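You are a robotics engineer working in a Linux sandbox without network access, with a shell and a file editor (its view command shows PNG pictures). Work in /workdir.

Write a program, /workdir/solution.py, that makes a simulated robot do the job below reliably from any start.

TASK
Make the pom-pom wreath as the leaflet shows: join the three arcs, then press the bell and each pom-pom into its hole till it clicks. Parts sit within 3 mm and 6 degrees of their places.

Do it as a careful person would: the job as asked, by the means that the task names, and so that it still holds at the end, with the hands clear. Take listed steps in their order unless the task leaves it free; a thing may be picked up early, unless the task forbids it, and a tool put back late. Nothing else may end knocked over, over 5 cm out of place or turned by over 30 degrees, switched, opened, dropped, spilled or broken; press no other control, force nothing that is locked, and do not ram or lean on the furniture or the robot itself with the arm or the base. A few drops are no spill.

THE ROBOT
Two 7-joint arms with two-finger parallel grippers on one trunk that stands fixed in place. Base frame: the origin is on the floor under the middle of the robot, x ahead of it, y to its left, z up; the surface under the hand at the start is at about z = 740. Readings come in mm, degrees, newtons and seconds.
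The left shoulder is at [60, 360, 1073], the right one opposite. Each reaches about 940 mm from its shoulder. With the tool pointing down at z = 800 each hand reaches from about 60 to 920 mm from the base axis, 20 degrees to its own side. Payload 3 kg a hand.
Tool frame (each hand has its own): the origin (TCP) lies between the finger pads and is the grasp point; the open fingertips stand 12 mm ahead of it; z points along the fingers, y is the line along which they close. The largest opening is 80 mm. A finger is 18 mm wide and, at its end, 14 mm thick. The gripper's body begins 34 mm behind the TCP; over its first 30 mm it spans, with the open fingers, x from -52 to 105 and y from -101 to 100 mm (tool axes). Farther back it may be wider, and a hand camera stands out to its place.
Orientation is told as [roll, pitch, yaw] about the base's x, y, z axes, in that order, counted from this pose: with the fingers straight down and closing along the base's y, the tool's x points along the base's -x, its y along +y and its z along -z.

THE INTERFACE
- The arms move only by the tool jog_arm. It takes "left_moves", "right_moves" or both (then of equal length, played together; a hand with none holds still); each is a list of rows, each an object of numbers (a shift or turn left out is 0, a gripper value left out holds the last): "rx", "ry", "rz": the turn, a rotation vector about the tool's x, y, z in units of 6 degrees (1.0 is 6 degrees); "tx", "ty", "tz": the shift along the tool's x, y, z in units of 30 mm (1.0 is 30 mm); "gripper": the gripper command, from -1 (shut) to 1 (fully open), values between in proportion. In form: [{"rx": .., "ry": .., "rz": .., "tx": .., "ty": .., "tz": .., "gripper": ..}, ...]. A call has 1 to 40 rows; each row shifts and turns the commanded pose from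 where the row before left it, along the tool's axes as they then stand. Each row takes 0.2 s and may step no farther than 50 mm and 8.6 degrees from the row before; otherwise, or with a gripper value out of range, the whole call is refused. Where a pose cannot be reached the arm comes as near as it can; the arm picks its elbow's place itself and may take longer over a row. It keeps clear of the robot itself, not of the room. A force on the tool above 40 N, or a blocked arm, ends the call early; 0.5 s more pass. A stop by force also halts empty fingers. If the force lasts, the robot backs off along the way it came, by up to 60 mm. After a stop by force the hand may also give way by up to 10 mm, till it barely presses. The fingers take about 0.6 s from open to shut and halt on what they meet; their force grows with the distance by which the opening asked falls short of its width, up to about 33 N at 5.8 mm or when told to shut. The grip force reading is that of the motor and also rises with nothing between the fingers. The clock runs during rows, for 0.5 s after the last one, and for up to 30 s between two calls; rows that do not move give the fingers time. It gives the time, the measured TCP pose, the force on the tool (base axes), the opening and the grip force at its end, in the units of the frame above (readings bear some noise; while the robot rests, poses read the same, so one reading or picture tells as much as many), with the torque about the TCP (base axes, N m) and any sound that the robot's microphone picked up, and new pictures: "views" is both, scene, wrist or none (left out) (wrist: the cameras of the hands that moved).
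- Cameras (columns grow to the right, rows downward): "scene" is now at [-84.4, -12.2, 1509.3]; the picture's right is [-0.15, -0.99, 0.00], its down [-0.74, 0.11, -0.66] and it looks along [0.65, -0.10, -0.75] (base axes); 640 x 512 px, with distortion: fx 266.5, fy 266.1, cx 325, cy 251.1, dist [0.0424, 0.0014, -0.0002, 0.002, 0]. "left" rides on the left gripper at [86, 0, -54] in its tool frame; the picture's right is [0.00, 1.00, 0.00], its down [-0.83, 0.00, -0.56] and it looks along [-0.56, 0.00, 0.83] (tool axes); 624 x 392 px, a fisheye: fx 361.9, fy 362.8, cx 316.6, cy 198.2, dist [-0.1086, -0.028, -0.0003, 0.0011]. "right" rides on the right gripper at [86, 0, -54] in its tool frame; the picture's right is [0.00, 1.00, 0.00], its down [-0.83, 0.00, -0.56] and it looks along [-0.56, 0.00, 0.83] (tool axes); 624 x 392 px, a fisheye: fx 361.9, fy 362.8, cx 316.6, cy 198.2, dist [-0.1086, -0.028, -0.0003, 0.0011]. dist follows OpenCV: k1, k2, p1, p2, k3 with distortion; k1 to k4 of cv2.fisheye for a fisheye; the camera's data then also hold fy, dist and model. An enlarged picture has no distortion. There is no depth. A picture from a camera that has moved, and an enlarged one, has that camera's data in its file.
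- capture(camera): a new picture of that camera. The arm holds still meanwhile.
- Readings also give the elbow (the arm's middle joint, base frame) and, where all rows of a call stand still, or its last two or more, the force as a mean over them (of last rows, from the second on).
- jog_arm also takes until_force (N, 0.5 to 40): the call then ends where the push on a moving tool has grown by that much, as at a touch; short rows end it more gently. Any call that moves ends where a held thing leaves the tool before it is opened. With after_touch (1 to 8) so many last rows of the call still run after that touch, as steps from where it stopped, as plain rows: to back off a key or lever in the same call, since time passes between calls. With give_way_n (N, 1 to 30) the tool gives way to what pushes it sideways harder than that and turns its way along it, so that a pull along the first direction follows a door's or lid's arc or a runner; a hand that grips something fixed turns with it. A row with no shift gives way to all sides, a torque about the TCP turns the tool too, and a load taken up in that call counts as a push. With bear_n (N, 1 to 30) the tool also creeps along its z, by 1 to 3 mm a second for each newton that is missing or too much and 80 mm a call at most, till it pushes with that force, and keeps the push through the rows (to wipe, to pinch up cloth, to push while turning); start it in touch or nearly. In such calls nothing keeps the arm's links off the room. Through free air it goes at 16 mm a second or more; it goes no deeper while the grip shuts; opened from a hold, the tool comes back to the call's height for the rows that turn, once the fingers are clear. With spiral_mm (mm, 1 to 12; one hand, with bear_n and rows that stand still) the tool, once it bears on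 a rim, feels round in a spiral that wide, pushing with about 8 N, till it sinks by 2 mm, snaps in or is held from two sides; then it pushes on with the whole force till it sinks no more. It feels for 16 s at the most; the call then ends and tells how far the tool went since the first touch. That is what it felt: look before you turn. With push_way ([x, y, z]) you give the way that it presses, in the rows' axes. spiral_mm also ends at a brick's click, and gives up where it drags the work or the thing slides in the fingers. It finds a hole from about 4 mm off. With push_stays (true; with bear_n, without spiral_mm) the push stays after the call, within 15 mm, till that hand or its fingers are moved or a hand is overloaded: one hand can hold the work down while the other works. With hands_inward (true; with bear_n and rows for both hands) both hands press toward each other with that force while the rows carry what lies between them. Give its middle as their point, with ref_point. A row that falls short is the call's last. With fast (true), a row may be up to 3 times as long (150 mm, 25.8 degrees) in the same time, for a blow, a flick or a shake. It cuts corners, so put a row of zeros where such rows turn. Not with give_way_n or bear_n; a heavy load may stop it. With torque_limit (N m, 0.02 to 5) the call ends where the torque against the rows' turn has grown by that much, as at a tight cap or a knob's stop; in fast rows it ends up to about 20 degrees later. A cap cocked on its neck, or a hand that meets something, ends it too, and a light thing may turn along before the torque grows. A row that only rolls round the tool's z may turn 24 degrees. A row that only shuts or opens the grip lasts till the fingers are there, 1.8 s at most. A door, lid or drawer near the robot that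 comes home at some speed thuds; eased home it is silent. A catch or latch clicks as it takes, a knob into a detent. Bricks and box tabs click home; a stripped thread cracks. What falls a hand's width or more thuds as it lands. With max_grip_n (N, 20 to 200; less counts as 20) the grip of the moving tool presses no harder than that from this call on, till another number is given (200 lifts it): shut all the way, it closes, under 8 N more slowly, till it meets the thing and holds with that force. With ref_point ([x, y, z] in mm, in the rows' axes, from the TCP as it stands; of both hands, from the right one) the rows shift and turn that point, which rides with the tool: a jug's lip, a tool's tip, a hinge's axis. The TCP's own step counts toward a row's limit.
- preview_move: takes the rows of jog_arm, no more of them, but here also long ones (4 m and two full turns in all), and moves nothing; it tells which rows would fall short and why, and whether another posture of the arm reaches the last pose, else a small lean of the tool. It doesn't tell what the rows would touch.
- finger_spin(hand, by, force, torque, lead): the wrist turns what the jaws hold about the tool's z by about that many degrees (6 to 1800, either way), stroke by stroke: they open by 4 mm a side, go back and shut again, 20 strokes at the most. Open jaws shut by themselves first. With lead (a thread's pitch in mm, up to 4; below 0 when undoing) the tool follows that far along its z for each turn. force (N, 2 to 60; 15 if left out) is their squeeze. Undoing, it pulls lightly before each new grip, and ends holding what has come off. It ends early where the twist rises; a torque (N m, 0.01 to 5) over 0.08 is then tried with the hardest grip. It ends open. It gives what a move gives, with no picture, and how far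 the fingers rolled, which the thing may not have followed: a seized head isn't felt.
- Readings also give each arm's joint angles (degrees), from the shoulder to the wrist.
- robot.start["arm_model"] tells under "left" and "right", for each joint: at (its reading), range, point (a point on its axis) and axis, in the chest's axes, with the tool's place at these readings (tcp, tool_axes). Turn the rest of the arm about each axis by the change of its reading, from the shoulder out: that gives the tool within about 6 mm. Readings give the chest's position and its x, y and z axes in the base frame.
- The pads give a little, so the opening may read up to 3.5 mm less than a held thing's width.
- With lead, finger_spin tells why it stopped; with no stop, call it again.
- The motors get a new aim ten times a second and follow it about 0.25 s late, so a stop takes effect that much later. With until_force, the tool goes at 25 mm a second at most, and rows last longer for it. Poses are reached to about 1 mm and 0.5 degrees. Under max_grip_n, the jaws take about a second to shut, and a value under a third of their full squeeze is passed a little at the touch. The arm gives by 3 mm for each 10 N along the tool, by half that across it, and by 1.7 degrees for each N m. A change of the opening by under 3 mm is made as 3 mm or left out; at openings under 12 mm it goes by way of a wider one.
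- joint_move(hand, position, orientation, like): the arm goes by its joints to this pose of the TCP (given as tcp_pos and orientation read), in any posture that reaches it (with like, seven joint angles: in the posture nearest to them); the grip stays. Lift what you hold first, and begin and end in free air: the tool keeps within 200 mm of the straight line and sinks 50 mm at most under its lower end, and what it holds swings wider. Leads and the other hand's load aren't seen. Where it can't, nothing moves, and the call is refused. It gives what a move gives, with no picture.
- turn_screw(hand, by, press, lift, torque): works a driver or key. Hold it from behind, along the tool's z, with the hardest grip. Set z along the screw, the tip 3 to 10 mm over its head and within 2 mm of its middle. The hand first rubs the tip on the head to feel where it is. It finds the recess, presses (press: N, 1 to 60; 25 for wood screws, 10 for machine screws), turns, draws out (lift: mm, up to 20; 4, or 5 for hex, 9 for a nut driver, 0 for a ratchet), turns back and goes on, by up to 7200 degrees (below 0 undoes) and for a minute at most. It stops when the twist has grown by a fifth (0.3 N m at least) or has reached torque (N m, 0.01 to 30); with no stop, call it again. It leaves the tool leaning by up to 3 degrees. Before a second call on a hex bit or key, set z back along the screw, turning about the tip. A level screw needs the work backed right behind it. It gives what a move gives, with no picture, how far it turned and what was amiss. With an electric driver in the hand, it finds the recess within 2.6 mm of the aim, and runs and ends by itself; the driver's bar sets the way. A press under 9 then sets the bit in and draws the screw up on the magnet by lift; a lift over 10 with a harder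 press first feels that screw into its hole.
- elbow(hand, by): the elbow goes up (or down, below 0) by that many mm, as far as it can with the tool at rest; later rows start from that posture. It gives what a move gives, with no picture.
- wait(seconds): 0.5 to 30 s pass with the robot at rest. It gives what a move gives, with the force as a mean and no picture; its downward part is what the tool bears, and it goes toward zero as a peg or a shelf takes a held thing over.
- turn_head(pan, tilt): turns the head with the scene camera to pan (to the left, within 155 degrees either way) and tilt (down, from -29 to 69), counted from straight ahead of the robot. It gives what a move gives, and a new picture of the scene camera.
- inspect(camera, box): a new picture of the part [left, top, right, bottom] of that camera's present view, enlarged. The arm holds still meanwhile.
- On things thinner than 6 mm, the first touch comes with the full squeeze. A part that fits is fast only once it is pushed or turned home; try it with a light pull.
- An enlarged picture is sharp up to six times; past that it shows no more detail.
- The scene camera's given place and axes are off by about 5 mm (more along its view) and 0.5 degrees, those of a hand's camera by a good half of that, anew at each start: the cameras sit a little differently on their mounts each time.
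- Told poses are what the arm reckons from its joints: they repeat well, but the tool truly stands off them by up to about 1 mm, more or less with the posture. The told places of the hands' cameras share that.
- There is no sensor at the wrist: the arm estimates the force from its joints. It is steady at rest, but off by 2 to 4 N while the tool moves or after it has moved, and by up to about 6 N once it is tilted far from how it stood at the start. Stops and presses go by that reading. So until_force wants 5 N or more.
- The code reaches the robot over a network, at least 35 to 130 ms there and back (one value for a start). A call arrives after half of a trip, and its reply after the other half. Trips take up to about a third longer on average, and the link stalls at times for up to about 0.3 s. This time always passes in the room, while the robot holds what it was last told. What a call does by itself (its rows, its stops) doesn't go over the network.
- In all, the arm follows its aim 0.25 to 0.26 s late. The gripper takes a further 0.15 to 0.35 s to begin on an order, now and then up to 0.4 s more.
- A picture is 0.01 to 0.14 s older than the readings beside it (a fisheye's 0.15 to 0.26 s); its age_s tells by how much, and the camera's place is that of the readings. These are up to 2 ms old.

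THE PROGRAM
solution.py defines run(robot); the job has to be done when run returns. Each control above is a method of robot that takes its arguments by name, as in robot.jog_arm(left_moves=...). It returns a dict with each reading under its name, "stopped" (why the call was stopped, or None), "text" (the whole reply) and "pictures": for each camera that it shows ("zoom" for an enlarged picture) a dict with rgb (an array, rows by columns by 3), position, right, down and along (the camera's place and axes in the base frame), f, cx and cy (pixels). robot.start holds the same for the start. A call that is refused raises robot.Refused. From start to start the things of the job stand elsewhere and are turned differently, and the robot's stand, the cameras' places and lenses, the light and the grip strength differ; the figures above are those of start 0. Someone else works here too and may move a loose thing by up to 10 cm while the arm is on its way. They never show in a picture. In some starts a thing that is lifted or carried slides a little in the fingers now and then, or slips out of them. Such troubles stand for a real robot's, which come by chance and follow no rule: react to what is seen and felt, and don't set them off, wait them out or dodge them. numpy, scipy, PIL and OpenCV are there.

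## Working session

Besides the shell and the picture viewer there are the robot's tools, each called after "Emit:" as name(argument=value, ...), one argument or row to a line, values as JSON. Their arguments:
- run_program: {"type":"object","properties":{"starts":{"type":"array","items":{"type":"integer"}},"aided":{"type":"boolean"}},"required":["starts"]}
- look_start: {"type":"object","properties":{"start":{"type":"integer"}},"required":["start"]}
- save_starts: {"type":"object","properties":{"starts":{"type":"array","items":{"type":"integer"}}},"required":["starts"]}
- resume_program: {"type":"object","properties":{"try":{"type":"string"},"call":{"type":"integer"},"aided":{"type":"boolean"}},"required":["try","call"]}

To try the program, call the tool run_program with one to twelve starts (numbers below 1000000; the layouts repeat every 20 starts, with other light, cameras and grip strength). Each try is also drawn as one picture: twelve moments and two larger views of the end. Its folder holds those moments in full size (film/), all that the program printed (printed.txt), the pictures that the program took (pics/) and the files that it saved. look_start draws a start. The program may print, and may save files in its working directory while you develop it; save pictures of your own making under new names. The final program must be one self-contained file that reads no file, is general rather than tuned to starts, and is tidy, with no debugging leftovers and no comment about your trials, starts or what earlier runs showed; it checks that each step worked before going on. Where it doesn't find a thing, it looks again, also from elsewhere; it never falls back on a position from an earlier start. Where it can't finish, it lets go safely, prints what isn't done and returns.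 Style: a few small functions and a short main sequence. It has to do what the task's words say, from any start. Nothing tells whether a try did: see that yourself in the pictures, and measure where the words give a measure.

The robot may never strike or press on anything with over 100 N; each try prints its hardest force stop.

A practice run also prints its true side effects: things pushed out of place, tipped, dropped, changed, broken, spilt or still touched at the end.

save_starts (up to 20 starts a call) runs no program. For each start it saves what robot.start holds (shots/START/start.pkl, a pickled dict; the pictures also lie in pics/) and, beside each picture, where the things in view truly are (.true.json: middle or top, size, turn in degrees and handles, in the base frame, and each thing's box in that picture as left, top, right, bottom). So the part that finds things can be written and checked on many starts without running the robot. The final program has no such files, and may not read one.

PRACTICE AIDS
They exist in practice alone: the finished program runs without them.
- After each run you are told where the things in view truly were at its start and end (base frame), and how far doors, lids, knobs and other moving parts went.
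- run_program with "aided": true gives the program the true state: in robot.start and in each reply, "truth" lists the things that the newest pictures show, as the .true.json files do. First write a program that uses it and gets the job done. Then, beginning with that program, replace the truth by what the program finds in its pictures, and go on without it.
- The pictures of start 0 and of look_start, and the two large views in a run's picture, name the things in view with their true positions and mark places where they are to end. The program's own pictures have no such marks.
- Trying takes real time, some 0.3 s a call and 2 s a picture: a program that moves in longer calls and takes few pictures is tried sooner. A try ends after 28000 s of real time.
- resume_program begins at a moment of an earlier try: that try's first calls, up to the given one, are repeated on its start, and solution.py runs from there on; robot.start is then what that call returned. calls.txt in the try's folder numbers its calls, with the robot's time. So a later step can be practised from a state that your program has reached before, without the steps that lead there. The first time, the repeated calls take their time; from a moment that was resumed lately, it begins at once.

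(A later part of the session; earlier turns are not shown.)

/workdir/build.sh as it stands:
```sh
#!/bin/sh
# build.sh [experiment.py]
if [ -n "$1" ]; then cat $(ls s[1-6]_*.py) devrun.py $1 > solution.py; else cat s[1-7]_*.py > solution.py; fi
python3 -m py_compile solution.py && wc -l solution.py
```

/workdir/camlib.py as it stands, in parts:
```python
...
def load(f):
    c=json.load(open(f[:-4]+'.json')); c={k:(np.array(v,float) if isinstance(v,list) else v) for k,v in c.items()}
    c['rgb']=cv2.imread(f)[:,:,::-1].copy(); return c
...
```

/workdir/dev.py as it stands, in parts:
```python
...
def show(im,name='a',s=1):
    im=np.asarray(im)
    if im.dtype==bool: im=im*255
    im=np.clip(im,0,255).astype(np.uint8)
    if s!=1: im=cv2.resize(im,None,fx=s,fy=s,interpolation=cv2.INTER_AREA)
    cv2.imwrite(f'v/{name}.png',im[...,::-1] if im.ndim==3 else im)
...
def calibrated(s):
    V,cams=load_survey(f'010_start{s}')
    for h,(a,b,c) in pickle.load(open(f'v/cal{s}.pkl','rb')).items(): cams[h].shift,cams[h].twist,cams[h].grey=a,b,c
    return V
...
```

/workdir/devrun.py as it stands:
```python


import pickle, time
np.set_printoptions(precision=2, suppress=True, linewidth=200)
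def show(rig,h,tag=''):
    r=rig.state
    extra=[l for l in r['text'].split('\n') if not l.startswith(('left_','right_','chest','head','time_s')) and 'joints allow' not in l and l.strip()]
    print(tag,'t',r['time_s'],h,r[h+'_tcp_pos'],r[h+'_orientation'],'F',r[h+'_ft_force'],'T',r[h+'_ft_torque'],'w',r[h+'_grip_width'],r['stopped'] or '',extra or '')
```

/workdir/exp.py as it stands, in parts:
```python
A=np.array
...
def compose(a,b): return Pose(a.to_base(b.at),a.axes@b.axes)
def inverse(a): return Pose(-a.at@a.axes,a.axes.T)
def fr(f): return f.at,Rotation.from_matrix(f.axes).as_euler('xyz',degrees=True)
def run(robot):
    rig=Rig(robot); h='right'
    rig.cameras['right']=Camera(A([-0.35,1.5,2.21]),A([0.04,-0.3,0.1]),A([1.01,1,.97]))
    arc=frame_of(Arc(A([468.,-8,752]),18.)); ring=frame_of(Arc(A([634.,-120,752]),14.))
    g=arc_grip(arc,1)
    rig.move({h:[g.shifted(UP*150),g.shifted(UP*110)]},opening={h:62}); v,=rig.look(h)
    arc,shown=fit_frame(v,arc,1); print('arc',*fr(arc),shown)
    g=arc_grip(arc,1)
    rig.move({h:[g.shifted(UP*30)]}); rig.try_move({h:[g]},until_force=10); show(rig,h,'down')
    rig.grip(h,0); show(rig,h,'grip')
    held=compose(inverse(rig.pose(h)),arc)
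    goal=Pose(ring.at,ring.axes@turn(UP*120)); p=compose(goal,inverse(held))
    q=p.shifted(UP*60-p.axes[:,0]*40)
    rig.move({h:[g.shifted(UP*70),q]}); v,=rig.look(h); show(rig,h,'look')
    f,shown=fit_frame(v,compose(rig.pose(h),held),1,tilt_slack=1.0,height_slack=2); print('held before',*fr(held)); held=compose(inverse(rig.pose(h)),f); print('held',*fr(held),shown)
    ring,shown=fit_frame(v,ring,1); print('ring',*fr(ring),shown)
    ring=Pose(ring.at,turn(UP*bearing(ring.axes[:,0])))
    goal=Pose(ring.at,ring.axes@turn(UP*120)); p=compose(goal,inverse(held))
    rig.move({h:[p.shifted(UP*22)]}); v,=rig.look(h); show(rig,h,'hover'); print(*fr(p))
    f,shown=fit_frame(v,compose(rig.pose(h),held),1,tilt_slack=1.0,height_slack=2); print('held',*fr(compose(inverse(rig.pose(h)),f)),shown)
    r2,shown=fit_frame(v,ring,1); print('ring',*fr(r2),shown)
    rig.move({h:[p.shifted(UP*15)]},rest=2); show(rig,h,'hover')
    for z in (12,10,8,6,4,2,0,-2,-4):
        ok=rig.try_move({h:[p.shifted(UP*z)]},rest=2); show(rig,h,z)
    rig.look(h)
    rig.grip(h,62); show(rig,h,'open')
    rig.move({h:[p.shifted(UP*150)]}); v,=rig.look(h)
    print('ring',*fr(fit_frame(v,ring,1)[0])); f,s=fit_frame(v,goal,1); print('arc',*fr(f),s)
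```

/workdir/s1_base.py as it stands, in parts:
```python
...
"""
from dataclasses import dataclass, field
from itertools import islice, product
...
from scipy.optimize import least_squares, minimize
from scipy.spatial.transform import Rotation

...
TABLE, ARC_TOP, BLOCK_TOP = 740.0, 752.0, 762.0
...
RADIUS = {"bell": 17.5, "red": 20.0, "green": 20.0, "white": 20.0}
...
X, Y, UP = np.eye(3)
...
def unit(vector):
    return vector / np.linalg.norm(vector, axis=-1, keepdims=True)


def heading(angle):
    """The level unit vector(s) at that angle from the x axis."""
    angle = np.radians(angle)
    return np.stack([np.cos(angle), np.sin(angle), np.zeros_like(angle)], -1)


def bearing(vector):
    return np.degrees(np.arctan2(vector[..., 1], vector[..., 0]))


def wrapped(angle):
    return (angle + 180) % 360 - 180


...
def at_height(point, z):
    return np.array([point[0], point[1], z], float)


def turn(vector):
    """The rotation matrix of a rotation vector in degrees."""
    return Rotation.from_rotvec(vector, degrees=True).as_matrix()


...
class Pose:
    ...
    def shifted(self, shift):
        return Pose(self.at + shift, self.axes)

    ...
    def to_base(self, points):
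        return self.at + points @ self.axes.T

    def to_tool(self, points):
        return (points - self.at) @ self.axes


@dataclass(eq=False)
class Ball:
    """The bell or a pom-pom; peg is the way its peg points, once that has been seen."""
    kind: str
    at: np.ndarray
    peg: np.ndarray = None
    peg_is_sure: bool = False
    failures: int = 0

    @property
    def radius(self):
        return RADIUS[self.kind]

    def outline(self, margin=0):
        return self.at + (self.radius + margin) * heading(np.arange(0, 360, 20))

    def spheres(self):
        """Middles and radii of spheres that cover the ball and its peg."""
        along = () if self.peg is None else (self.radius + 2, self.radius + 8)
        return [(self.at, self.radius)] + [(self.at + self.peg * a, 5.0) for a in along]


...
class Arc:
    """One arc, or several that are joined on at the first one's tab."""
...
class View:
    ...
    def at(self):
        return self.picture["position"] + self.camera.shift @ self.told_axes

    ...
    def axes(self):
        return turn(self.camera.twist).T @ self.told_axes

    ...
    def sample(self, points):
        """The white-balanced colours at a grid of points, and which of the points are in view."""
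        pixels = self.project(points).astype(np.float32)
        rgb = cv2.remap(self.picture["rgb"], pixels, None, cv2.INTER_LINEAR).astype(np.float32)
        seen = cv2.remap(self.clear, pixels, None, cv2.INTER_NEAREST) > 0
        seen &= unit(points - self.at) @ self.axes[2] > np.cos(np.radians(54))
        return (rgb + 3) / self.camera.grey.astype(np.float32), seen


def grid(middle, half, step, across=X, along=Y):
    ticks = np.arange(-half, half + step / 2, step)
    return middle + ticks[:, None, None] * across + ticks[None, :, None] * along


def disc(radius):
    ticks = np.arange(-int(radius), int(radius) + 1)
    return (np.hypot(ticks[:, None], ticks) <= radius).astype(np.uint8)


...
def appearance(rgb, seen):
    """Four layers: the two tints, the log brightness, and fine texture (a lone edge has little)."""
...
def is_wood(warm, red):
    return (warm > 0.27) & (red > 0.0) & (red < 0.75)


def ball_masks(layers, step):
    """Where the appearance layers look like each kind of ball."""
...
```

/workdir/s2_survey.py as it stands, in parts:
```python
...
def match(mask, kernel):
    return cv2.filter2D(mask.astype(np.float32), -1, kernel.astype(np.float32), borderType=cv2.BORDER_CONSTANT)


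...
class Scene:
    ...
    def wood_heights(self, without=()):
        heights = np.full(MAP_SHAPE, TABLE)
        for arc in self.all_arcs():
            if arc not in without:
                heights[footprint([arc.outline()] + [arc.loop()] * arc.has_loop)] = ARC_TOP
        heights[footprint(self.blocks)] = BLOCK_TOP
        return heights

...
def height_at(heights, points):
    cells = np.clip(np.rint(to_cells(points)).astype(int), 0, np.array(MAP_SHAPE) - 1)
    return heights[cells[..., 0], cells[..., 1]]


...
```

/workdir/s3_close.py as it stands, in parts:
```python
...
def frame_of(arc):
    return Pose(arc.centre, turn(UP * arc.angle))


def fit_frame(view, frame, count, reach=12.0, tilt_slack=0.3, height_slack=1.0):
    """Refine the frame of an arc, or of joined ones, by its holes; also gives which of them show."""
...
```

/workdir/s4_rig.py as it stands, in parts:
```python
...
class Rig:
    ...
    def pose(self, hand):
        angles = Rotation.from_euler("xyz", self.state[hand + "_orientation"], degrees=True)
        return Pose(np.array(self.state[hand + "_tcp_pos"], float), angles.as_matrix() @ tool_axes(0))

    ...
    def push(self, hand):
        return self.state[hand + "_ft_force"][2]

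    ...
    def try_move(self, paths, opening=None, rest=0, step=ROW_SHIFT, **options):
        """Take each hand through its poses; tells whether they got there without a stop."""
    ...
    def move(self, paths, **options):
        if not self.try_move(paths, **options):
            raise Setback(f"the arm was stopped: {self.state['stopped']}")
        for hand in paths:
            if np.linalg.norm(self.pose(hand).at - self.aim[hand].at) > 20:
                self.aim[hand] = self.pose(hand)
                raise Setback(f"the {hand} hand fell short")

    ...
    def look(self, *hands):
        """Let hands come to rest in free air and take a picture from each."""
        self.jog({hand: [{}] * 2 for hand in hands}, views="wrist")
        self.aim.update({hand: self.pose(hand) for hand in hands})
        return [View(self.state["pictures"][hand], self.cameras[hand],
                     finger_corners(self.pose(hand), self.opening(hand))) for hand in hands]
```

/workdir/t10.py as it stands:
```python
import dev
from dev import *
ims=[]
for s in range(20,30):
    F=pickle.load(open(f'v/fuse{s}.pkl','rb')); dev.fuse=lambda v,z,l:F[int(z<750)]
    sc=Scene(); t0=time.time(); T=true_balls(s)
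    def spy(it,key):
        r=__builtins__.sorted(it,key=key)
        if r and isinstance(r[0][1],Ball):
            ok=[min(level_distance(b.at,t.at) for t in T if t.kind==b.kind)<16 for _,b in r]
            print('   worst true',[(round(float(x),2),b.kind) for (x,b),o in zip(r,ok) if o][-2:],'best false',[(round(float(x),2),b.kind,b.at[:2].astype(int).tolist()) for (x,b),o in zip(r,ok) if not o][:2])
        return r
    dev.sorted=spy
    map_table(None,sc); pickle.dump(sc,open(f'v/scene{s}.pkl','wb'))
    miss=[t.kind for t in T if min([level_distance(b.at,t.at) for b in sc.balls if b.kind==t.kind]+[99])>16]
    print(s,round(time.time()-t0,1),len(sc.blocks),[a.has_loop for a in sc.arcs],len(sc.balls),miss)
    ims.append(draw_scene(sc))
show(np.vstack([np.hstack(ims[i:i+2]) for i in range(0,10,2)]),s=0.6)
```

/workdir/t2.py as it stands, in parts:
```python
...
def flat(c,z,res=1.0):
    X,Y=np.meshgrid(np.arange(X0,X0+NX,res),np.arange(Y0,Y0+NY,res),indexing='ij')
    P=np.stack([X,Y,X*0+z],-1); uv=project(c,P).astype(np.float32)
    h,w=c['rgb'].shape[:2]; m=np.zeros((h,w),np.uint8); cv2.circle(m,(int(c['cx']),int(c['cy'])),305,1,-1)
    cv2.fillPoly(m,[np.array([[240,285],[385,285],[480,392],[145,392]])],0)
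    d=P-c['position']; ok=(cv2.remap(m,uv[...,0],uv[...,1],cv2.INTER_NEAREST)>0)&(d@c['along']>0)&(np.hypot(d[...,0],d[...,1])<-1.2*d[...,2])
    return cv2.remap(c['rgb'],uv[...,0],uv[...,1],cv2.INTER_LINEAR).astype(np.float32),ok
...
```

View /workdir/v/a.png

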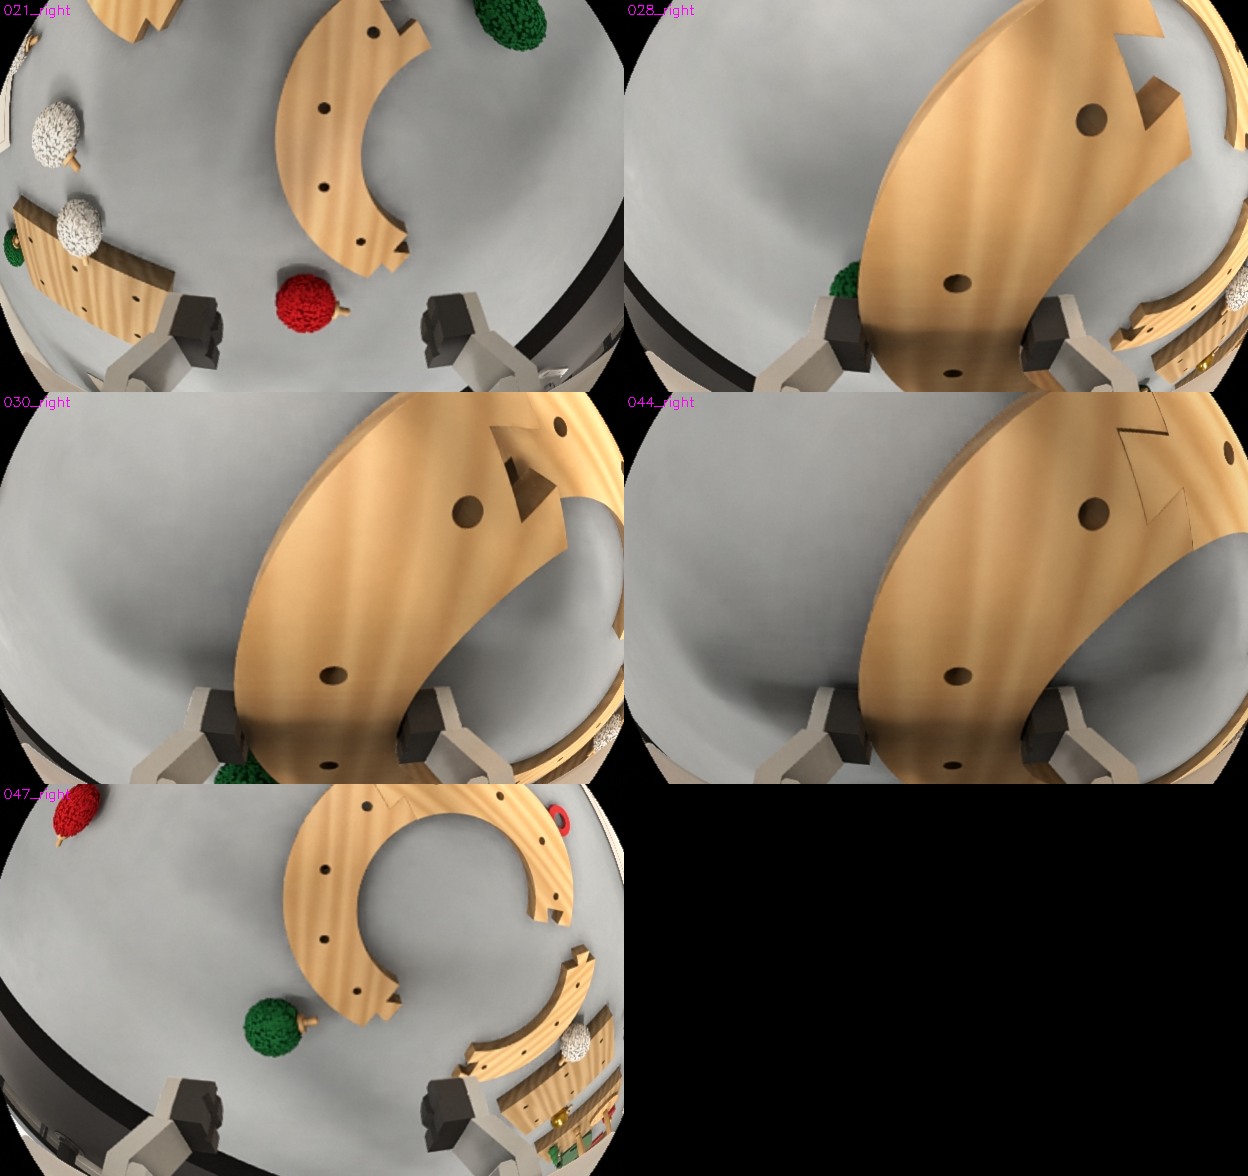

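```bash
cd /workdir && python3 - <<'E'
s=open('exp.py').read()
a=s.index("    q=p.shifted")
s=s[:a]+'''    rig.move({h:[g.shifted(UP*70),p.shifted(UP*50)]})
    for dr,dt in ((1,0),(-1,0),(0,1),(0,-1),(2,0),(-2,0),(0,2),(0,-2),(3,0),(0,3),(0,0)):
        rig.move({h:[p.shifted(UP*30),p.shifted(UP*50+p.axes[:,0]*50)]}); v,=rig.look(h)
        f,s1=fit_frame(v,compose(rig.pose(h),held),1,tilt_slack=1.0,height_slack=2); held=compose(inverse(rig.pose(h)),f)
        old=ring; ring,s2=fit_frame(v,ring,1); print('held',*fr(held),s1,'ring moved',ring.to_base(88*heading(60))-old.to_base(88*heading(60)),s2)
        ring=Pose(ring.at,turn(UP*bearing(ring.axes[:,0])))
        goal=Pose(ring.at,ring.axes@turn(UP*120)); p=compose(goal,inverse(held))
        a=bearing(ring.axes[:,0])+60; q=p.shifted(dr*heading(a)+dt*heading(a+90))
        rig.move({h:[q.shifted(UP*17)]},rest=2); e=rig.pose(h).at-q.at
        rig.try_move({h:[q.shifted(UP*5)]},step=3,rest=2); 
        print('  offset',dr,dt,'hover err',e,'end',rig.pose(h).at-q.at,'F',rig.state[h+'_ft_force'],rig.state[h+'_ft_torque'])
'''
open('exp.py','w').write(s)
E
./build.sh exp.py
```

```text
702 solution.py
```

Emit:
resume_program(
  try="013_start19",
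  call=13,
)

```text
start 19: the program ran to its end; ended at 123 s after 50 calls; force stops 0; side effects: wreath arc1 is still touched; picture: runs/015_start19/film.png
truly, at the start (base frame, mm): hanger arc middle [710.0, -102.0, 746.0], turned -76.0 degrees; wreath arc middle [535.0, 13.0, 746.0], turned -72.0 degrees; wreath arc middle [634.0, -276.0, 746.0], turned -178.0 degrees; big white pom-pom middle [794.0, -16.0, 757.0], turned -79.0 degrees; wreath bell middle [617.0, -520.0, 758.0], turned 20.0 degrees; big white pom-pom middle [716.0, 51.0, 760.0], turned 140.0 degrees; big green pom-pom middle [511.0, -440.0, 760.0], turned 50.0 degrees; big white pom-pom middle [493.0, -374.0, 760.0], turned 106.0 degrees; big red pom-pom middle [519.0, 129.0, 760.0], turned 179.0 degrees; big white pom-pom middle [703.0, 127.0, 761.0], turned -134.0 degrees; big green pom-pom middle [493.0, -98.0, 760.0], turned -33.0 degrees; big white pom-pom middle [665.0, -341.0, 760.0], turned -65.0 degrees; big red pom-pom middle [795.0, -495.0, 760.0], turned 60.0 degrees; big white pom-pom middle [788.0, -424.0, 760.0], turned -156.0 degrees; big green pom-pom middle [835.0, 200.0, 759.0], turned -41.0 degrees; turned post middle [633.0, -627.0, 825.0], turned -90.0 degrees
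truly, at the end (base frame, mm): hanger arc middle [714.0, -105.0, 746.0], turned -78.0 degrees; wreath arc middle [590.0, -70.0, 751.0], turned 42.0 degrees; wreath arc middle [634.0, -276.0, 746.0], turned -178.0 degrees; big white pom-pom middle [794.0, -16.0, 757.0], turned -79.0 degrees; wreath bell middle [617.0, -520.0, 758.0], turned 20.0 degrees; big white pom-pom middle [716.0, 51.0, 760.0], turned 140.0 degrees; big green pom-pom middle [511.0, -440.0, 760.0], turned 50.0 degrees; big white pom-pom middle [493.0, -374.0, 760.0], turned 106.0 degrees; big red pom-pom middle [519.0, 129.0, 760.0], turned 179.0 degrees; big white pom-pom middle [703.0, 127.0, 761.0], turned -134.0 degrees; big green pom-pom middle [493.0, -98.0, 760.0], turned -33.0 degrees; big white pom-pom middle [665.0, -341.0, 760.0], turned -65.0 degrees; big red pom-pom middle [795.0, -495.0, 760.0], turned 60.0 degrees; big white pom-pom middle [788.0, -424.0, 760.0], turned -156.0 degrees; big green pom-pom middle [835.0, 200.0, 759.0], turned -41.0 degrees; mitten arm middle [435.0, 520.0, 784.0], turned -90.0 degrees
arc [467.4   -7.57 752.25] [-0.02  0.01 17.98] [0 1 2 3]
down t 51.8 right [551.2, 19.9, 754.1] [0.1, -0.1, 108.0] F [1.3, -1.5, -0.1] T [0.19, 0.29, -0.05] w 62.2  
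grip t 53.5 right [551.1, 19.9, 754.0] [0.1, -0.1, 108.0] F [1.0, -1.3, 0.3] T [0.18, 0.28, -0.05] w 44.2  
held [ 0.77 87.06  1.07] [179.75  -0.17 -90.05] [1 2 3] ring moved [-0.34 -1.69  0.06] [1 2 3]
  offset 1 0 hover err [ 1.    0.48 17.34] end [ 0.4  -0.22  5.24] F [-0.6, 0.9, -1.5] [0.04, 0.14, 0.03]
held [-0.27 87.18 -0.47] [176.97  -1.22 -89.57] [1 2 3] ring moved [ 2.43  0.41 -0.49] [1 2 3]
  offset -1 0 hover err [-0.44  0.44 17.11] end [0.26 0.44 4.41] F [0.4, -0.8, 1.1] [0.03, 0.03, 0.05]
held [-1.09 86.79 -1.02] [174.91  -1.32 -89.23] [1 2 3] ring moved [-0.18 -0.82  0.18] [1 2 3]
  offset 0 1 hover err [ 0.43  0.38 17.49] end [ 0.03 -0.12  5.29] F [0.5, 0.5, -1.2] [0.01, 0.14, -0.05]
held [-1.05 87.09 -0.94] [174.69  -1.36 -89.33] [1 2 3] ring moved [-0.33 -0.68 -0.15] [1 2 3]
  offset 0 -1 hover err [ 0.23  0.15 16.8 ] end [0.33 0.55 4.9 ] F [1.4, 1.2, 1.6] [-0.05, 0.3, 0.01]
held [-1.42 87.11 -1.44] [171.94  -1.53 -89.04] [1 2 3] ring moved [ 1.51 -0.65  0.17] [1 3]
  offset 2 0 hover err [-0.31 -0.65 16.8 ] end [ 0.19 -0.25  4.7 ] F [-0.1, 0.4, 0.1] [-0.14, 0.02, -0.02]
held [-2.36 87.09 -0.22] [169.57  -1.02 -88.78] [1 2 3] ring moved [0.98 1.07 0.03] [1 3]
  offset -2 0 hover err [-0.16  0.29 16.83] end [0.44 0.79 8.93] F [0.0, -0.8, 10.0] [-0.09, -0.02, 0.0]
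held [-8.48 85.04  1.5 ] [169.11  -0.26 -83.3 ] [2 3] ring moved [ 0.34  0.3  -0.03] [3]
  offset 0 2 hover err [-0.14  0.57 17.24] end [0.76 1.07 8.24] F [0.6, -1.3, 5.4] [-0.09, 0.1, 0.02]
held [-2.28 87.35  1.61] [164.88  -0.81 -86.7 ] [1 2 3] ring moved [-0.42  0.01 -0.01] [3]
  offset 0 -2 hover err [ 0.21 -0.66 17.71] end [ 0.41 -0.66  5.61] F [2.2, 0.7, 0.5] [0.0, 0.21, 0.04]
held [-2.37 87.13  1.69] [164.64  -0.7  -86.73] [0 1 2 3] ring moved [0. 0. 0.] []
  offset 3 0 hover err [ 0.55  0.33 17.24] end [1.15 0.43 7.24] F [-1.5, -0.1, 4.4] [-0.19, -0.06, -0.01]
held [-3.08 86.93  1.99] [160.45  -0.45 -86.44] [1 2 3] ring moved [ 1.06 -1.14  0.16] [3]
  offset 0 3 hover err [ 0.91  0.3  17.82] end [1.21 0.2  6.62] F [0.8, -2.2, 2.1] [0.1, 0.02, -0.03]
held [-3.06 87.09  3.5 ] [157.     0.09 -86.46] [1 2 3] ring moved [-0.72  0.85 -0.14] [3]
  offset 0 0 hover err [-0.14 -0.08 17.86] end [0.26 0.02 5.46] F [2.3, -0.2, 2.2] [0.05, 0.04, 0.05]
```

```bash
cd /workdir && tail -12 runs/014_start19/calls.txt && python3 - <<'E'
s=open('exp.py').read()
a=s.index("    arc=frame_of(Arc(A([468")
s=s[:a]+'''    held=Pose(A([1,87.05,0.8]),Rotation.from_euler('xyz',[179.8,-.3,-90.06],degrees=True).as_matrix())
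    def tilt():
        v,=rig.look(h); f,s=fit_frame(v,compose(rig.pose(h),held),1,tilt_slack=3.0,height_slack=2)
        return round(wrapped(fr(compose(inverse(rig.pose(h)),f))[1][0]-179.8),1)
    rig.move({h:[rig.aim[h].shifted(UP*.5)]}); print(tilt())
    for m in (1,1.6,2.2,3):
      for dr,dt in ((m,0),(-m,0),(0,m),(0,-m)):
        p=rig.pose(h); p=Pose(at_height(p.at,753.8),p.axes); a=73.5
        rad,tan=heading(a),heading(a+90); sock=lambda q:q.to_base(held.to_base(88*heading(-60)))
        q=p.shifted(dr*rad+dt*tan)
        rig.move({h:[p.shifted(UP*17)]},step=5); rig.move({h:[q.shifted(UP*17)]},rest=1)
        rig.try_move({h:[q.shifted(UP*12.5)]},step=3); e=sock(rig.pose(h))-sock(p)
        rig.try_move({h:[q.shifted(UP*5)]},step=3); t=tilt(); F=rig.push(h)
        if t<-1.5: rig.move({h:[p.shifted(UP*17)]}); q=p
        rig.try_move({h:[q.shifted(-UP*1.5)]},step=4,rest=1); F2=rig.push(h); z=rig.pose(h).at[2]; rig.try_move({h:[q]})
        print('offset',dr,dt,'actual %.1f %.1f'%(e@rad,e@tan),'tilt',t,'F',F,'then',F2,z,tilt())
'''
open('exp.py','w').write(s)
E
./build.sh exp.py
```

```text
25 65.0 s jog_arm
26 66.2 s jog_arm
27 67.5 s jog_arm
28 68.7 s jog_arm
29 70.0 s jog_arm
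30 71.2 s jog_arm
31 72.5 s jog_arm
32 73.8 s jog_arm
33 74.8 s jog_arm
34 76.5 s jog_arm
35 77.9 s jog_arm
36 79.0 s jog_arm
698 solution.py
```

Emit:
resume_program(
  try="014_start19",
  call=30,
)

```text
start 19: the program ran to its end; ended at 236 s after 140 calls; force stops 0; side effects: wreath arc1 is still touched; picture: runs/016_start19/film.png
truly, at the start (base frame, mm): hanger arc middle [710.0, -102.0, 746.0], turned -76.0 degrees; wreath arc middle [535.0, 13.0, 746.0], turned -72.0 degrees; wreath arc middle [634.0, -276.0, 746.0], turned -178.0 degrees; big white pom-pom middle [794.0, -16.0, 757.0], turned -79.0 degrees; wreath bell middle [617.0, -520.0, 758.0], turned 20.0 degrees; big white pom-pom middle [716.0, 51.0, 760.0], turned 140.0 degrees; big green pom-pom middle [511.0, -440.0, 760.0], turned 50.0 degrees; big white pom-pom middle [493.0, -374.0, 760.0], turned 106.0 degrees; big red pom-pom middle [519.0, 129.0, 760.0], turned 179.0 degrees; big white pom-pom middle [703.0, 127.0, 761.0], turned -134.0 degrees; big green pom-pom middle [493.0, -98.0, 760.0], turned -33.0 degrees; big white pom-pom middle [665.0, -341.0, 760.0], turned -65.0 degrees; big red pom-pom middle [795.0, -495.0, 760.0], turned 60.0 degrees; big white pom-pom middle [788.0, -424.0, 760.0], turned -156.0 degrees; big green pom-pom middle [835.0, 200.0, 759.0], turned -41.0 degrees; turned post middle [633.0, -627.0, 825.0], turned -90.0 degrees
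truly, at the end (base frame, mm): hanger arc middle [706.0, -99.0, 746.0], turned -78.0 degrees; wreath arc middle [583.0, -66.0, 746.0], turned 43.0 degrees; wreath arc middle [634.0, -276.0, 746.0], turned -178.0 degrees; big white pom-pom middle [794.0, -16.0, 757.0], turned -79.0 degrees; wreath bell middle [617.0, -520.0, 758.0], turned 20.0 degrees; big white pom-pom middle [716.0, 51.0, 760.0], turned 140.0 degrees; big green pom-pom middle [511.0, -440.0, 760.0], turned 50.0 degrees; big white pom-pom middle [493.0, -374.0, 760.0], turned 106.0 degrees; big red pom-pom middle [519.0, 129.0, 760.0], turned 179.0 degrees; big white pom-pom middle [703.0, 127.0, 761.0], turned -134.0 degrees; big green pom-pom middle [493.0, -98.0, 760.0], turned -33.0 degrees; big white pom-pom middle [665.0, -341.0, 760.0], turned -65.0 degrees; big red pom-pom middle [795.0, -495.0, 760.0], turned 60.0 degrees; big white pom-pom middle [788.0, -424.0, 760.0], turned -156.0 degrees; big green pom-pom middle [835.0, 200.0, 759.0], turned -41.0 degrees; mitten arm middle [435.0, 520.0, 784.0], turned -90.0 degrees
-0.3
offset 1 0 actual 0.7 -0.2 tilt -1.8 F 0.0 then 3.2 753.8 -0.3
offset -1 0 actual -0.4 0.2 tilt -0.3 F 0.7 then 4.6 753.9 -0.3
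offset 0 1 actual -0.0 1.1 tilt -0.3 F 0.0 then 2.1 754.0 -0.1
offset 0 -1 actual -0.4 -1.1 tilt -2.8 F 0.3 then 3.5 753.9 -0.2
offset 1.6 0 actual 1.6 0.1 tilt -1.0 F 0.5 then 4.2 754.0 -0.2
offset -1.6 0 actual -1.6 -0.1 tilt -0.6 F 1.2 then 5.6 753.7 -0.1
offset 0 1.6 actual -0.5 1.0 tilt -0.2 F 0.1 then 3.3 753.7 0.1
offset 0 -1.6 actual -0.7 -2.1 tilt -1.7 F 0.2 then 4.2 753.6 -0.2
offset 2.2 0 actual 1.9 -0.9 tilt -0.7 F 0.4 then 4.9 753.6 -0.1
offset -2.2 0 actual -2.5 -0.3 tilt -3.7 F 4.1 then 6.5 753.5 -0.2
offset 0 2.2 actual -0.1 2.4 tilt -3.5 F 0.5 then 4.8 753.2 -0.2
offset 0 -2.2 actual 0.4 -2.3 tilt -4.4 F 5.9 then 5.6 753.2 -0.4
offset 3 0 actual 2.9 -0.4 tilt -4.8 F 5.2 then 4.5 753.1 -0.7
offset -3 0 actual -3.5 0.6 tilt -4.4 F 3.0 then 3.4 753.0 -0.7
offset 0 3 actual -0.5 3.0 tilt -4.1 F 2.4 then 3.7 752.9 -1.0
offset 0 -3 actual -0.1 -1.9 tilt -5.1 F 3.3 then 5.1 752.8 -1.6
```

```bash
cd /workdir && python3 - <<'E'
s=open('exp.py').read()
a=s.index("    def tilt():")
s=s[:a]+'''    p=rig.pose(h); p=Pose(at_height(p.at,753.8),p.axes); ring0=frame_of(Arc(A([633.3,-120,752]),13.1))
    rad,tan=heading(73.5),heading(163.5); sock=lambda q:q.to_base(held.to_base(88*heading(-60)))
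    rig.move({h:[p.shifted(UP*20)]},step=5)
    for up,dx,dy in ((18,0,0),(18,25,0),(18,50,0),(18,50,25),(50,50,0),(50,80,0),(50,80,40),(90,80,40),(130,80,60)):
        rig.move({h:[p.shifted(UP*up+p.axes[:,0]*dx+p.axes[:,1]*dy)]}); v,=rig.look(h); out=[]
        for hs in (0.5,3):
            f,s1=fit_frame(v,compose(rig.pose(h),held),1,tilt_slack=1.0,height_slack=hs); hd=compose(inverse(rig.pose(h)),f)
            ring,s2=fit_frame(v,ring0,1,height_slack=hs); q=compose(Pose(ring.at,ring.axes@turn(UP*120)),inverse(hd)); e=sock(q)-sock(p)
            out.append('err %.1f %.1f %.1f yaw %.2f ringz %.1f'%(e@rad,e@tan,e[2],wrapped(bearing(q.axes[:,0])-bearing(p.axes[:,0])),ring.to_base(88*X)[2]))
        print(up,dx,dy,s1,s2,out)
'''
open('exp.py','w').write(s)
E
sed -i 's/np.cos(np.radians(54))/np.cos(np.radians(58))/' s1_base.py; ./build.sh exp.py
```

```text
693 solution.py
```

Emit:
resume_program(
  try="014_start19",
  call=30,
)

```text
start 19: the program ran to its end; ended at 94 s after 19 calls; force stops 0; side effects: wreath arc1 is still touched; picture: runs/017_start19/film.png
truly, at the start (base frame, mm): hanger arc middle [710.0, -102.0, 746.0], turned -76.0 degrees; wreath arc middle [535.0, 13.0, 746.0], turned -72.0 degrees; wreath arc middle [634.0, -276.0, 746.0], turned -178.0 degrees; big white pom-pom middle [794.0, -16.0, 757.0], turned -79.0 degrees; wreath bell middle [617.0, -520.0, 758.0], turned 20.0 degrees; big white pom-pom middle [716.0, 51.0, 760.0], turned 140.0 degrees; big green pom-pom middle [511.0, -440.0, 760.0], turned 50.0 degrees; big white pom-pom middle [493.0, -374.0, 760.0], turned 106.0 degrees; big red pom-pom middle [519.0, 129.0, 760.0], turned 179.0 degrees; big white pom-pom middle [703.0, 127.0, 761.0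], turned -134.0 degrees; big green pom-pom middle [493.0, -98.0, 760.0], turned -33.0 degrees; big white pom-pom middle [665.0, -341.0, 760.0], turned -65.0 degrees; big red pom-pom middle [795.0, -495.0, 760.0], turned 60.0 degrees; big white pom-pom middle [788.0, -424.0, 760.0], turned -156.0 degrees; big green pom-pom middle [835.0, 200.0, 759.0], turned -41.0 degrees; turned post middle [633.0, -627.0, 825.0], turned -90.0 degrees
truly, at the end (base frame, mm): hanger arc middle [711.0, -102.0, 746.0], turned -76.0 degrees; wreath arc middle [686.0, -58.0, 875.0], turned 44.0 degrees; wreath arc middle [634.0, -276.0, 746.0], turned -178.0 degrees; big white pom-pom middle [794.0, -16.0, 757.0], turned -79.0 degrees; wreath bell middle [617.0, -520.0, 758.0], turned 20.0 degrees; big white pom-pom middle [716.0, 51.0, 760.0], turned 140.0 degrees; big green pom-pom middle [511.0, -440.0, 760.0], turned 50.0 degrees; big white pom-pom middle [493.0, -374.0, 760.0], turned 106.0 degrees; big red pom-pom middle [519.0, 129.0, 760.0], turned 179.0 degrees; big white pom-pom middle [703.0, 127.0, 761.0], turned -134.0 degrees; big green pom-pom middle [493.0, -98.0, 760.0], turned -33.0 degrees; big white pom-pom middle [665.0, -341.0, 760.0], turned -65.0 degrees; big red pom-pom middle [795.0, -495.0, 760.0], turned 60.0 degrees; big white pom-pom middle [788.0, -424.0, 760.0], turned -156.0 degrees; big green pom-pom middle [835.0, 200.0, 759.0], turned -41.0 degrees; mitten arm middle [435.0, 520.0, 784.0], turned -90.0 degrees
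18 0 0 [1 2 3] [0] ['err -1.0 -1.0 -1.0 yaw -0.51 ringz 752.0', 'err -0.9 -0.8 -0.9 yaw -0.53 ringz 752.2']
18 25 0 [1 2 3] [0] ['err -1.1 -2.3 -0.9 yaw -0.51 ringz 752.0', 'err -0.7 -2.0 -0.4 yaw -0.51 ringz 752.5']
18 50 0 [1 2 3] [0 1 3] ['err -0.8 -0.5 -0.7 yaw -0.25 ringz 752.2', 'err -0.6 -0.4 -0.5 yaw -0.24 ringz 752.4']
18 50 25 [1 2 3] [1 2 3] ['err -0.9 -1.0 -0.8 yaw -0.31 ringz 752.1', 'err -0.6 -0.7 -0.6 yaw -0.29 ringz 752.5']
50 50 0 [1 2 3] [1 2 3] ['err -1.0 -0.8 -1.0 yaw -0.26 ringz 752.0', 'err -0.8 -0.6 -0.8 yaw -0.24 ringz 752.2']
50 80 0 [1 2 3] [1 2 3] ['err -0.8 -0.7 -1.1 yaw -0.24 ringz 752.0', 'err -0.9 -0.7 -1.2 yaw -0.27 ringz 752.0']
50 80 40 [1 2 3] [1 2 3] ['err -1.6 -1.0 -0.8 yaw -0.17 ringz 751.8', 'err -2.5 -1.2 -1.8 yaw -0.18 ringz 751.2']
90 80 40 [1 2 3] [2 3] ['err -0.3 -0.6 -0.9 yaw -0.26 ringz 752.0', 'err -0.8 -0.8 -1.5 yaw -0.31 ringz 751.5']
130 80 60 [1 2 3] [] ['err -0.1 -0.5 -0.9 yaw -0.48 ringz 752.0', 'err -0.1 -0.4 -0.8 yaw -0.47 ringz 752.0']
```

```bash
cd /workdir && python3 - <<'E'
s=open('s1_base.py').read()
s=s.replace("return (warm > 0.27) & (red > 0.0) & (red < 0.75)","return (warm > 0.27) & (red > 0.1 * warm) & (red < 0.75 * warm)")
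s=s.replace("""    failures: int = 0
""","""    views: list = field(default_factory=list)
""")
s=s.replace('''    def to_tool(self, points):
        return (points - self.at) @ self.axes
''','''    def to_tool(self, points):
        return (points - self.at) @ self.axes

    def inverse(self):
        return Pose(self.to_tool(np.zeros(3)), self.axes.T)

    def __matmul__(self, other):
        return Pose(self.to_base(other.at), self.axes @ other.axes)
''')
open('s1_base.py','w').write(s)
E
cat >> s3_close.py <<'E'


def facing(view, middle, half, step):
    """A grid round a point that stands square to the line of sight, and the grid's axes."""
    ray = unit(middle - view.at)
    across = unit(np.cross(view.axes[1], ray))
    axes = np.array([across, np.cross(ray, across), ray])
    return grid(middle, half, step, *axes[:2]), axes


def patch(view, middle, half):
    """The appearance round a point at one pixel a millimetre, what is in view, and the axes."""
    plane, axes = facing(view, middle, half, 0.5)
    rgb, seen = view.sample(plane)
    seen = seen[::2, ::2]
    if seen.mean() < 0.2:
        return np.zeros((4,) + seen.shape, np.float32), seen, axes
    return appearance(cv2.GaussianBlur(rgb, (0, 0), 0.7)[::2, ::2], seen), seen, axes


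def peak_of(score):
    """Where a smooth score peaks, between the pixels, counted from the middle."""
    near = score > score.max() - 0.3 * (score.max() - np.median(score))
    labels = ndimage.label(near)[0]
    weight = (score - score[near].min() + 1e-6) * (labels == labels.flat[score.argmax()])
    return np.array(ndimage.center_of_mass(weight ** 2)) - len(score) // 2


def sight_ball(view, ball, reach):
    """The point, at the ball's distance, at which a view shows a ball of its kind; or None."""
    layers, seen, axes = patch(view, ball.at, reach + 32)
    mask = ball_masks(layers, 1.0)[ball.kind] & seen
    core, rim = disc(ball.radius - 3), disc(30) - np.pad(disc(25), 5)
    shown = match(seen, core / core.sum())
    score = match(mask, core / core.sum()) / (shown + 0.01) - match(mask, rim) / (match(seen, rim) + 1)
    score = (score * (shown > 0.6))[32:-32, 32:-32]
    if score.max() < 0.5:
        return None
    middle = ball.at + peak_of(score) @ axes[:2]
    layers, seen, axes = patch(view, middle, 32)
    return middle + peak_of(outline_contrast(layers, seen, ball.radius)[27:-27, 27:-27]) @ axes[:2]


def outline_contrast(layers, seen, radius):
    """For each middle, how clearly a circle of that radius parts two different appearances."""
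    ticks = np.arange(-26, 27)
    off, sector = np.hypot(ticks[:, None], ticks), np.arctan2(ticks[:, None], ticks) // (np.pi / 8)
    step = (off - radius) * np.exp(-(off - radius) ** 2 / 4)
    features = np.dstack([layers[0] / 0.05, layers[1] / 0.05, layers[2] / 0.25, layers[3] / 0.015])
    contrast = np.zeros(seen.shape)
    for i in range(-8, 8):
        inner, outer = (np.maximum(sign * step, 0) * (sector == i) for sign in (-1, 1))
        jump = np.linalg.norm(match(features, inner / inner.sum() - outer / outer.sum()), axis=-1)
        contrast += np.log1p(jump) * (match(~seen, inner + outer) < 0.1)
    return contrast


def nearest_to_rays(origins, points, weights, height):
    """The point nearest to the lines of sight, drawn lightly to a likely height."""
    across = [w * (np.eye(3) - np.outer(ray, ray)) for ray, w in zip(unit(points - origins), weights)]
    matrix = np.vstack(across + [0.4 * UP])
    wanted = np.concatenate([a @ origin for a, origin in zip(across, origins)] + [[0.4 * height]])
    return np.linalg.lstsq(matrix, wanted, rcond=None)[0]


def spread_ways(count=1100):
    """Directions spread evenly over the sphere, but for those a resting peg cannot take."""
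    rise = 1 - (2 * np.arange(count) + 1) / count
    ways = heading(np.arange(count) * 137.508) * np.sqrt(1 - rise ** 2)[:, None] + rise[:, None] * UP
    return ways[rise > -0.75]


PEG_WAYS = spread_ways()


def peg_evidence(view, ball, wood):
    """How much of the wood colour round a ball a peg would explain, for each of the ways."""
    layers, seen, axes = patch(view, ball.at, 36)
    plane, _ = facing(view, ball.at, 36, 1.0)
    distance = np.linalg.norm(ball.at - view.at)
    off = np.linalg.norm(plane - ball.at, axis=-1)
    behind = np.zeros(seen.shape, bool)
    for z in (TABLE + 1, ARC_TOP - 5, ARC_TOP, BLOCK_TOP):
        reach = (z - view.at[2]) / np.minimum(plane[..., 2:] - view.at[2], -1)
        behind |= height_at(wood, view.at + reach * (plane - view.at)) >= z
    masks = ball_masks(layers, 1.0)
    evidence = np.where(is_wood(*layers[:2]), ~behind | (off < ball.radius - 1), -0.7) * seen
    evidence[(masks["red"] | masks["green"] | masks["bell"]) & (off > ball.radius + 2)] = 0
    if ball.kind == "bell":
        evidence[(off < ball.radius + 1.5) & (layers[0] > 0.27)] = 0
        evidence[(off < ball.radius) & (layers[0] > 1.0)] = -0.7
    pixels = ((plane - ball.at) @ axes[:2].T)[(evidence != 0) & (off < 37)].astype(np.float32)
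    surface = -np.sqrt(np.maximum(ball.radius ** 2 - (pixels ** 2).sum(1), 0))
    surface[surface == 0] = 99
    covered = np.zeros((len(PEG_WAYS), len(pixels)), bool)
    for out, radius in ((-3.0, 6.8), (3.5, 2.9), (6.5, 2.9), (9.5, 2.9)):
        middles = (PEG_WAYS * (ball.radius + out) @ axes.T).astype(np.float32)
        scale = distance / (distance + middles[:, 2:])
        inside = radius ** 2 - cdist(middles[:, :2] * scale, pixels, "sqeuclidean") / scale ** 2
        covered |= (inside > 0) & (middles[:, 2:] - np.sqrt(abs(inside)) < surface)
    return covered @ evidence[(evidence != 0) & (off < 37)]


def settle_peg(ball):
    """The peg's likeliest way from all evidence so far; it is sure if no other way comes close."""
    best = ball.evidence.max()
    likely = ball.evidence > best - max(0.15 * best, 6)
    near = likely & (PEG_WAYS @ PEG_WAYS[ball.evidence.argmax()] > np.cos(np.radians(16)))
    ball.peg = unit((ball.evidence[near] - ball.evidence[likely].min() + 1) @ PEG_WAYS[near])
    ball.peg_is_sure = bool(best > 20 and near.sum() >= 0.9 * likely.sum())


def study_ball(ball, views, scene):
    """Refine a ball's place and find its peg, from the survey's nearest views."""
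    views = [view for view in views if view.sample(grid(ball.at, 30, 15))[1].all()]
    views = sorted(views, key=lambda view: np.linalg.norm(view.at - ball.at))[:4]
    sighted = [(view, point) for view in views if (point := sight_ball(view, ball, 14)) is not None]
    if not sighted:
        return
    origins, points = np.array([(view.at, point) for view, point in sighted]).swapaxes(0, 1)
    wood = scene.wood_heights()
    weights = (330 / np.linalg.norm(points - origins, axis=1)) ** 2
    ball.at = nearest_to_rays(origins, points, weights, ball.at[2])
    wood = cv2.dilate(wood, disc(2))
    ball.evidence = sum(w * peg_evidence(view, replace(ball, at=view.at + unit(point - view.at) * np.linalg.norm(ball.at - view.at)), wood)
                        for (view, point), w in zip(sighted, weights))
    settle_peg(ball)
E
sed -i 's/from dataclasses import dataclass, field/from dataclasses import dataclass, field, replace/; s/^from scipy.spatial.transform import Rotation/from scipy.spatial.distance import cdist\nfrom scipy.spatial.transform import Rotation/; s/    views: list = field(default_factory=list)/    evidence: np.ndarray = 0.0/' s1_base.py
cat >> dev.py <<'E'
def ball_tile(view,b,half=40,step=0.6):
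    P,ax=facing(view,b.at,half,step); rgb,_=view.sample(P); im=np.ascontiguousarray(np.clip(rgb,0,255).astype(np.uint8)); n=len(im)//2; D=np.linalg.norm(b.at-view.at)
    cv2.circle(im,(n*16,n*16),int(b.radius/step*16),(0,0,255),1,cv2.LINE_AA,4)
    if b.peg is not None:
        m=b.peg*(b.radius+12)@ax.T; m=m[:2]*D/(D+m[2])/step
        cv2.circle(im,(int(n+m[1]),int(n+m[0])),3,(0,255,0) if b.peg_is_sure else (255,0,255),-1)
        cv2.putText(im,'%d z%.0f %d'%(np.degrees(np.arcsin(b.peg[2])),b.at[2],np.max(b.evidence)),(2,12),0,.42,(255,255,0),1)
    return im
E
cat > t11.py <<'E'
from dev import *
rows=[]
for s in map(int,sys.argv[1:]):
    V=calibrated(s); sc=pickle.load(open(f'v/scene{s}.pkl','rb')); t=time.time(); row=[]
    for k in RADIUS:
      for b in sc.likely(k):
        b=Ball(b.kind,b.at); study_ball(b,V,sc)
        v=min([v for v in V if v.sample(grid(b.at,30,15))[1].all()] or V,key=lambda v:np.linalg.norm(v.at-b.at)); row.append(ball_tile(v,b))
    print(s,time.time()-t); rows.append(np.hstack(row+[row[0]*0]*(12-len(row))))
show(np.vstack(rows))
E
python3 t10.py >/dev/null; python3 t11.py 20 21 22 23 24 25 26 27 28 29
```

```text
20 7.347003936767578
21 7.662655353546143
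22 7.079660415649414
23 7.4347898960113525
24 7.19651985168457
25 7.394552707672119
26 7.963976621627808
27 7.43560004234314
28 6.824826240539551
29 6.744577884674072
```

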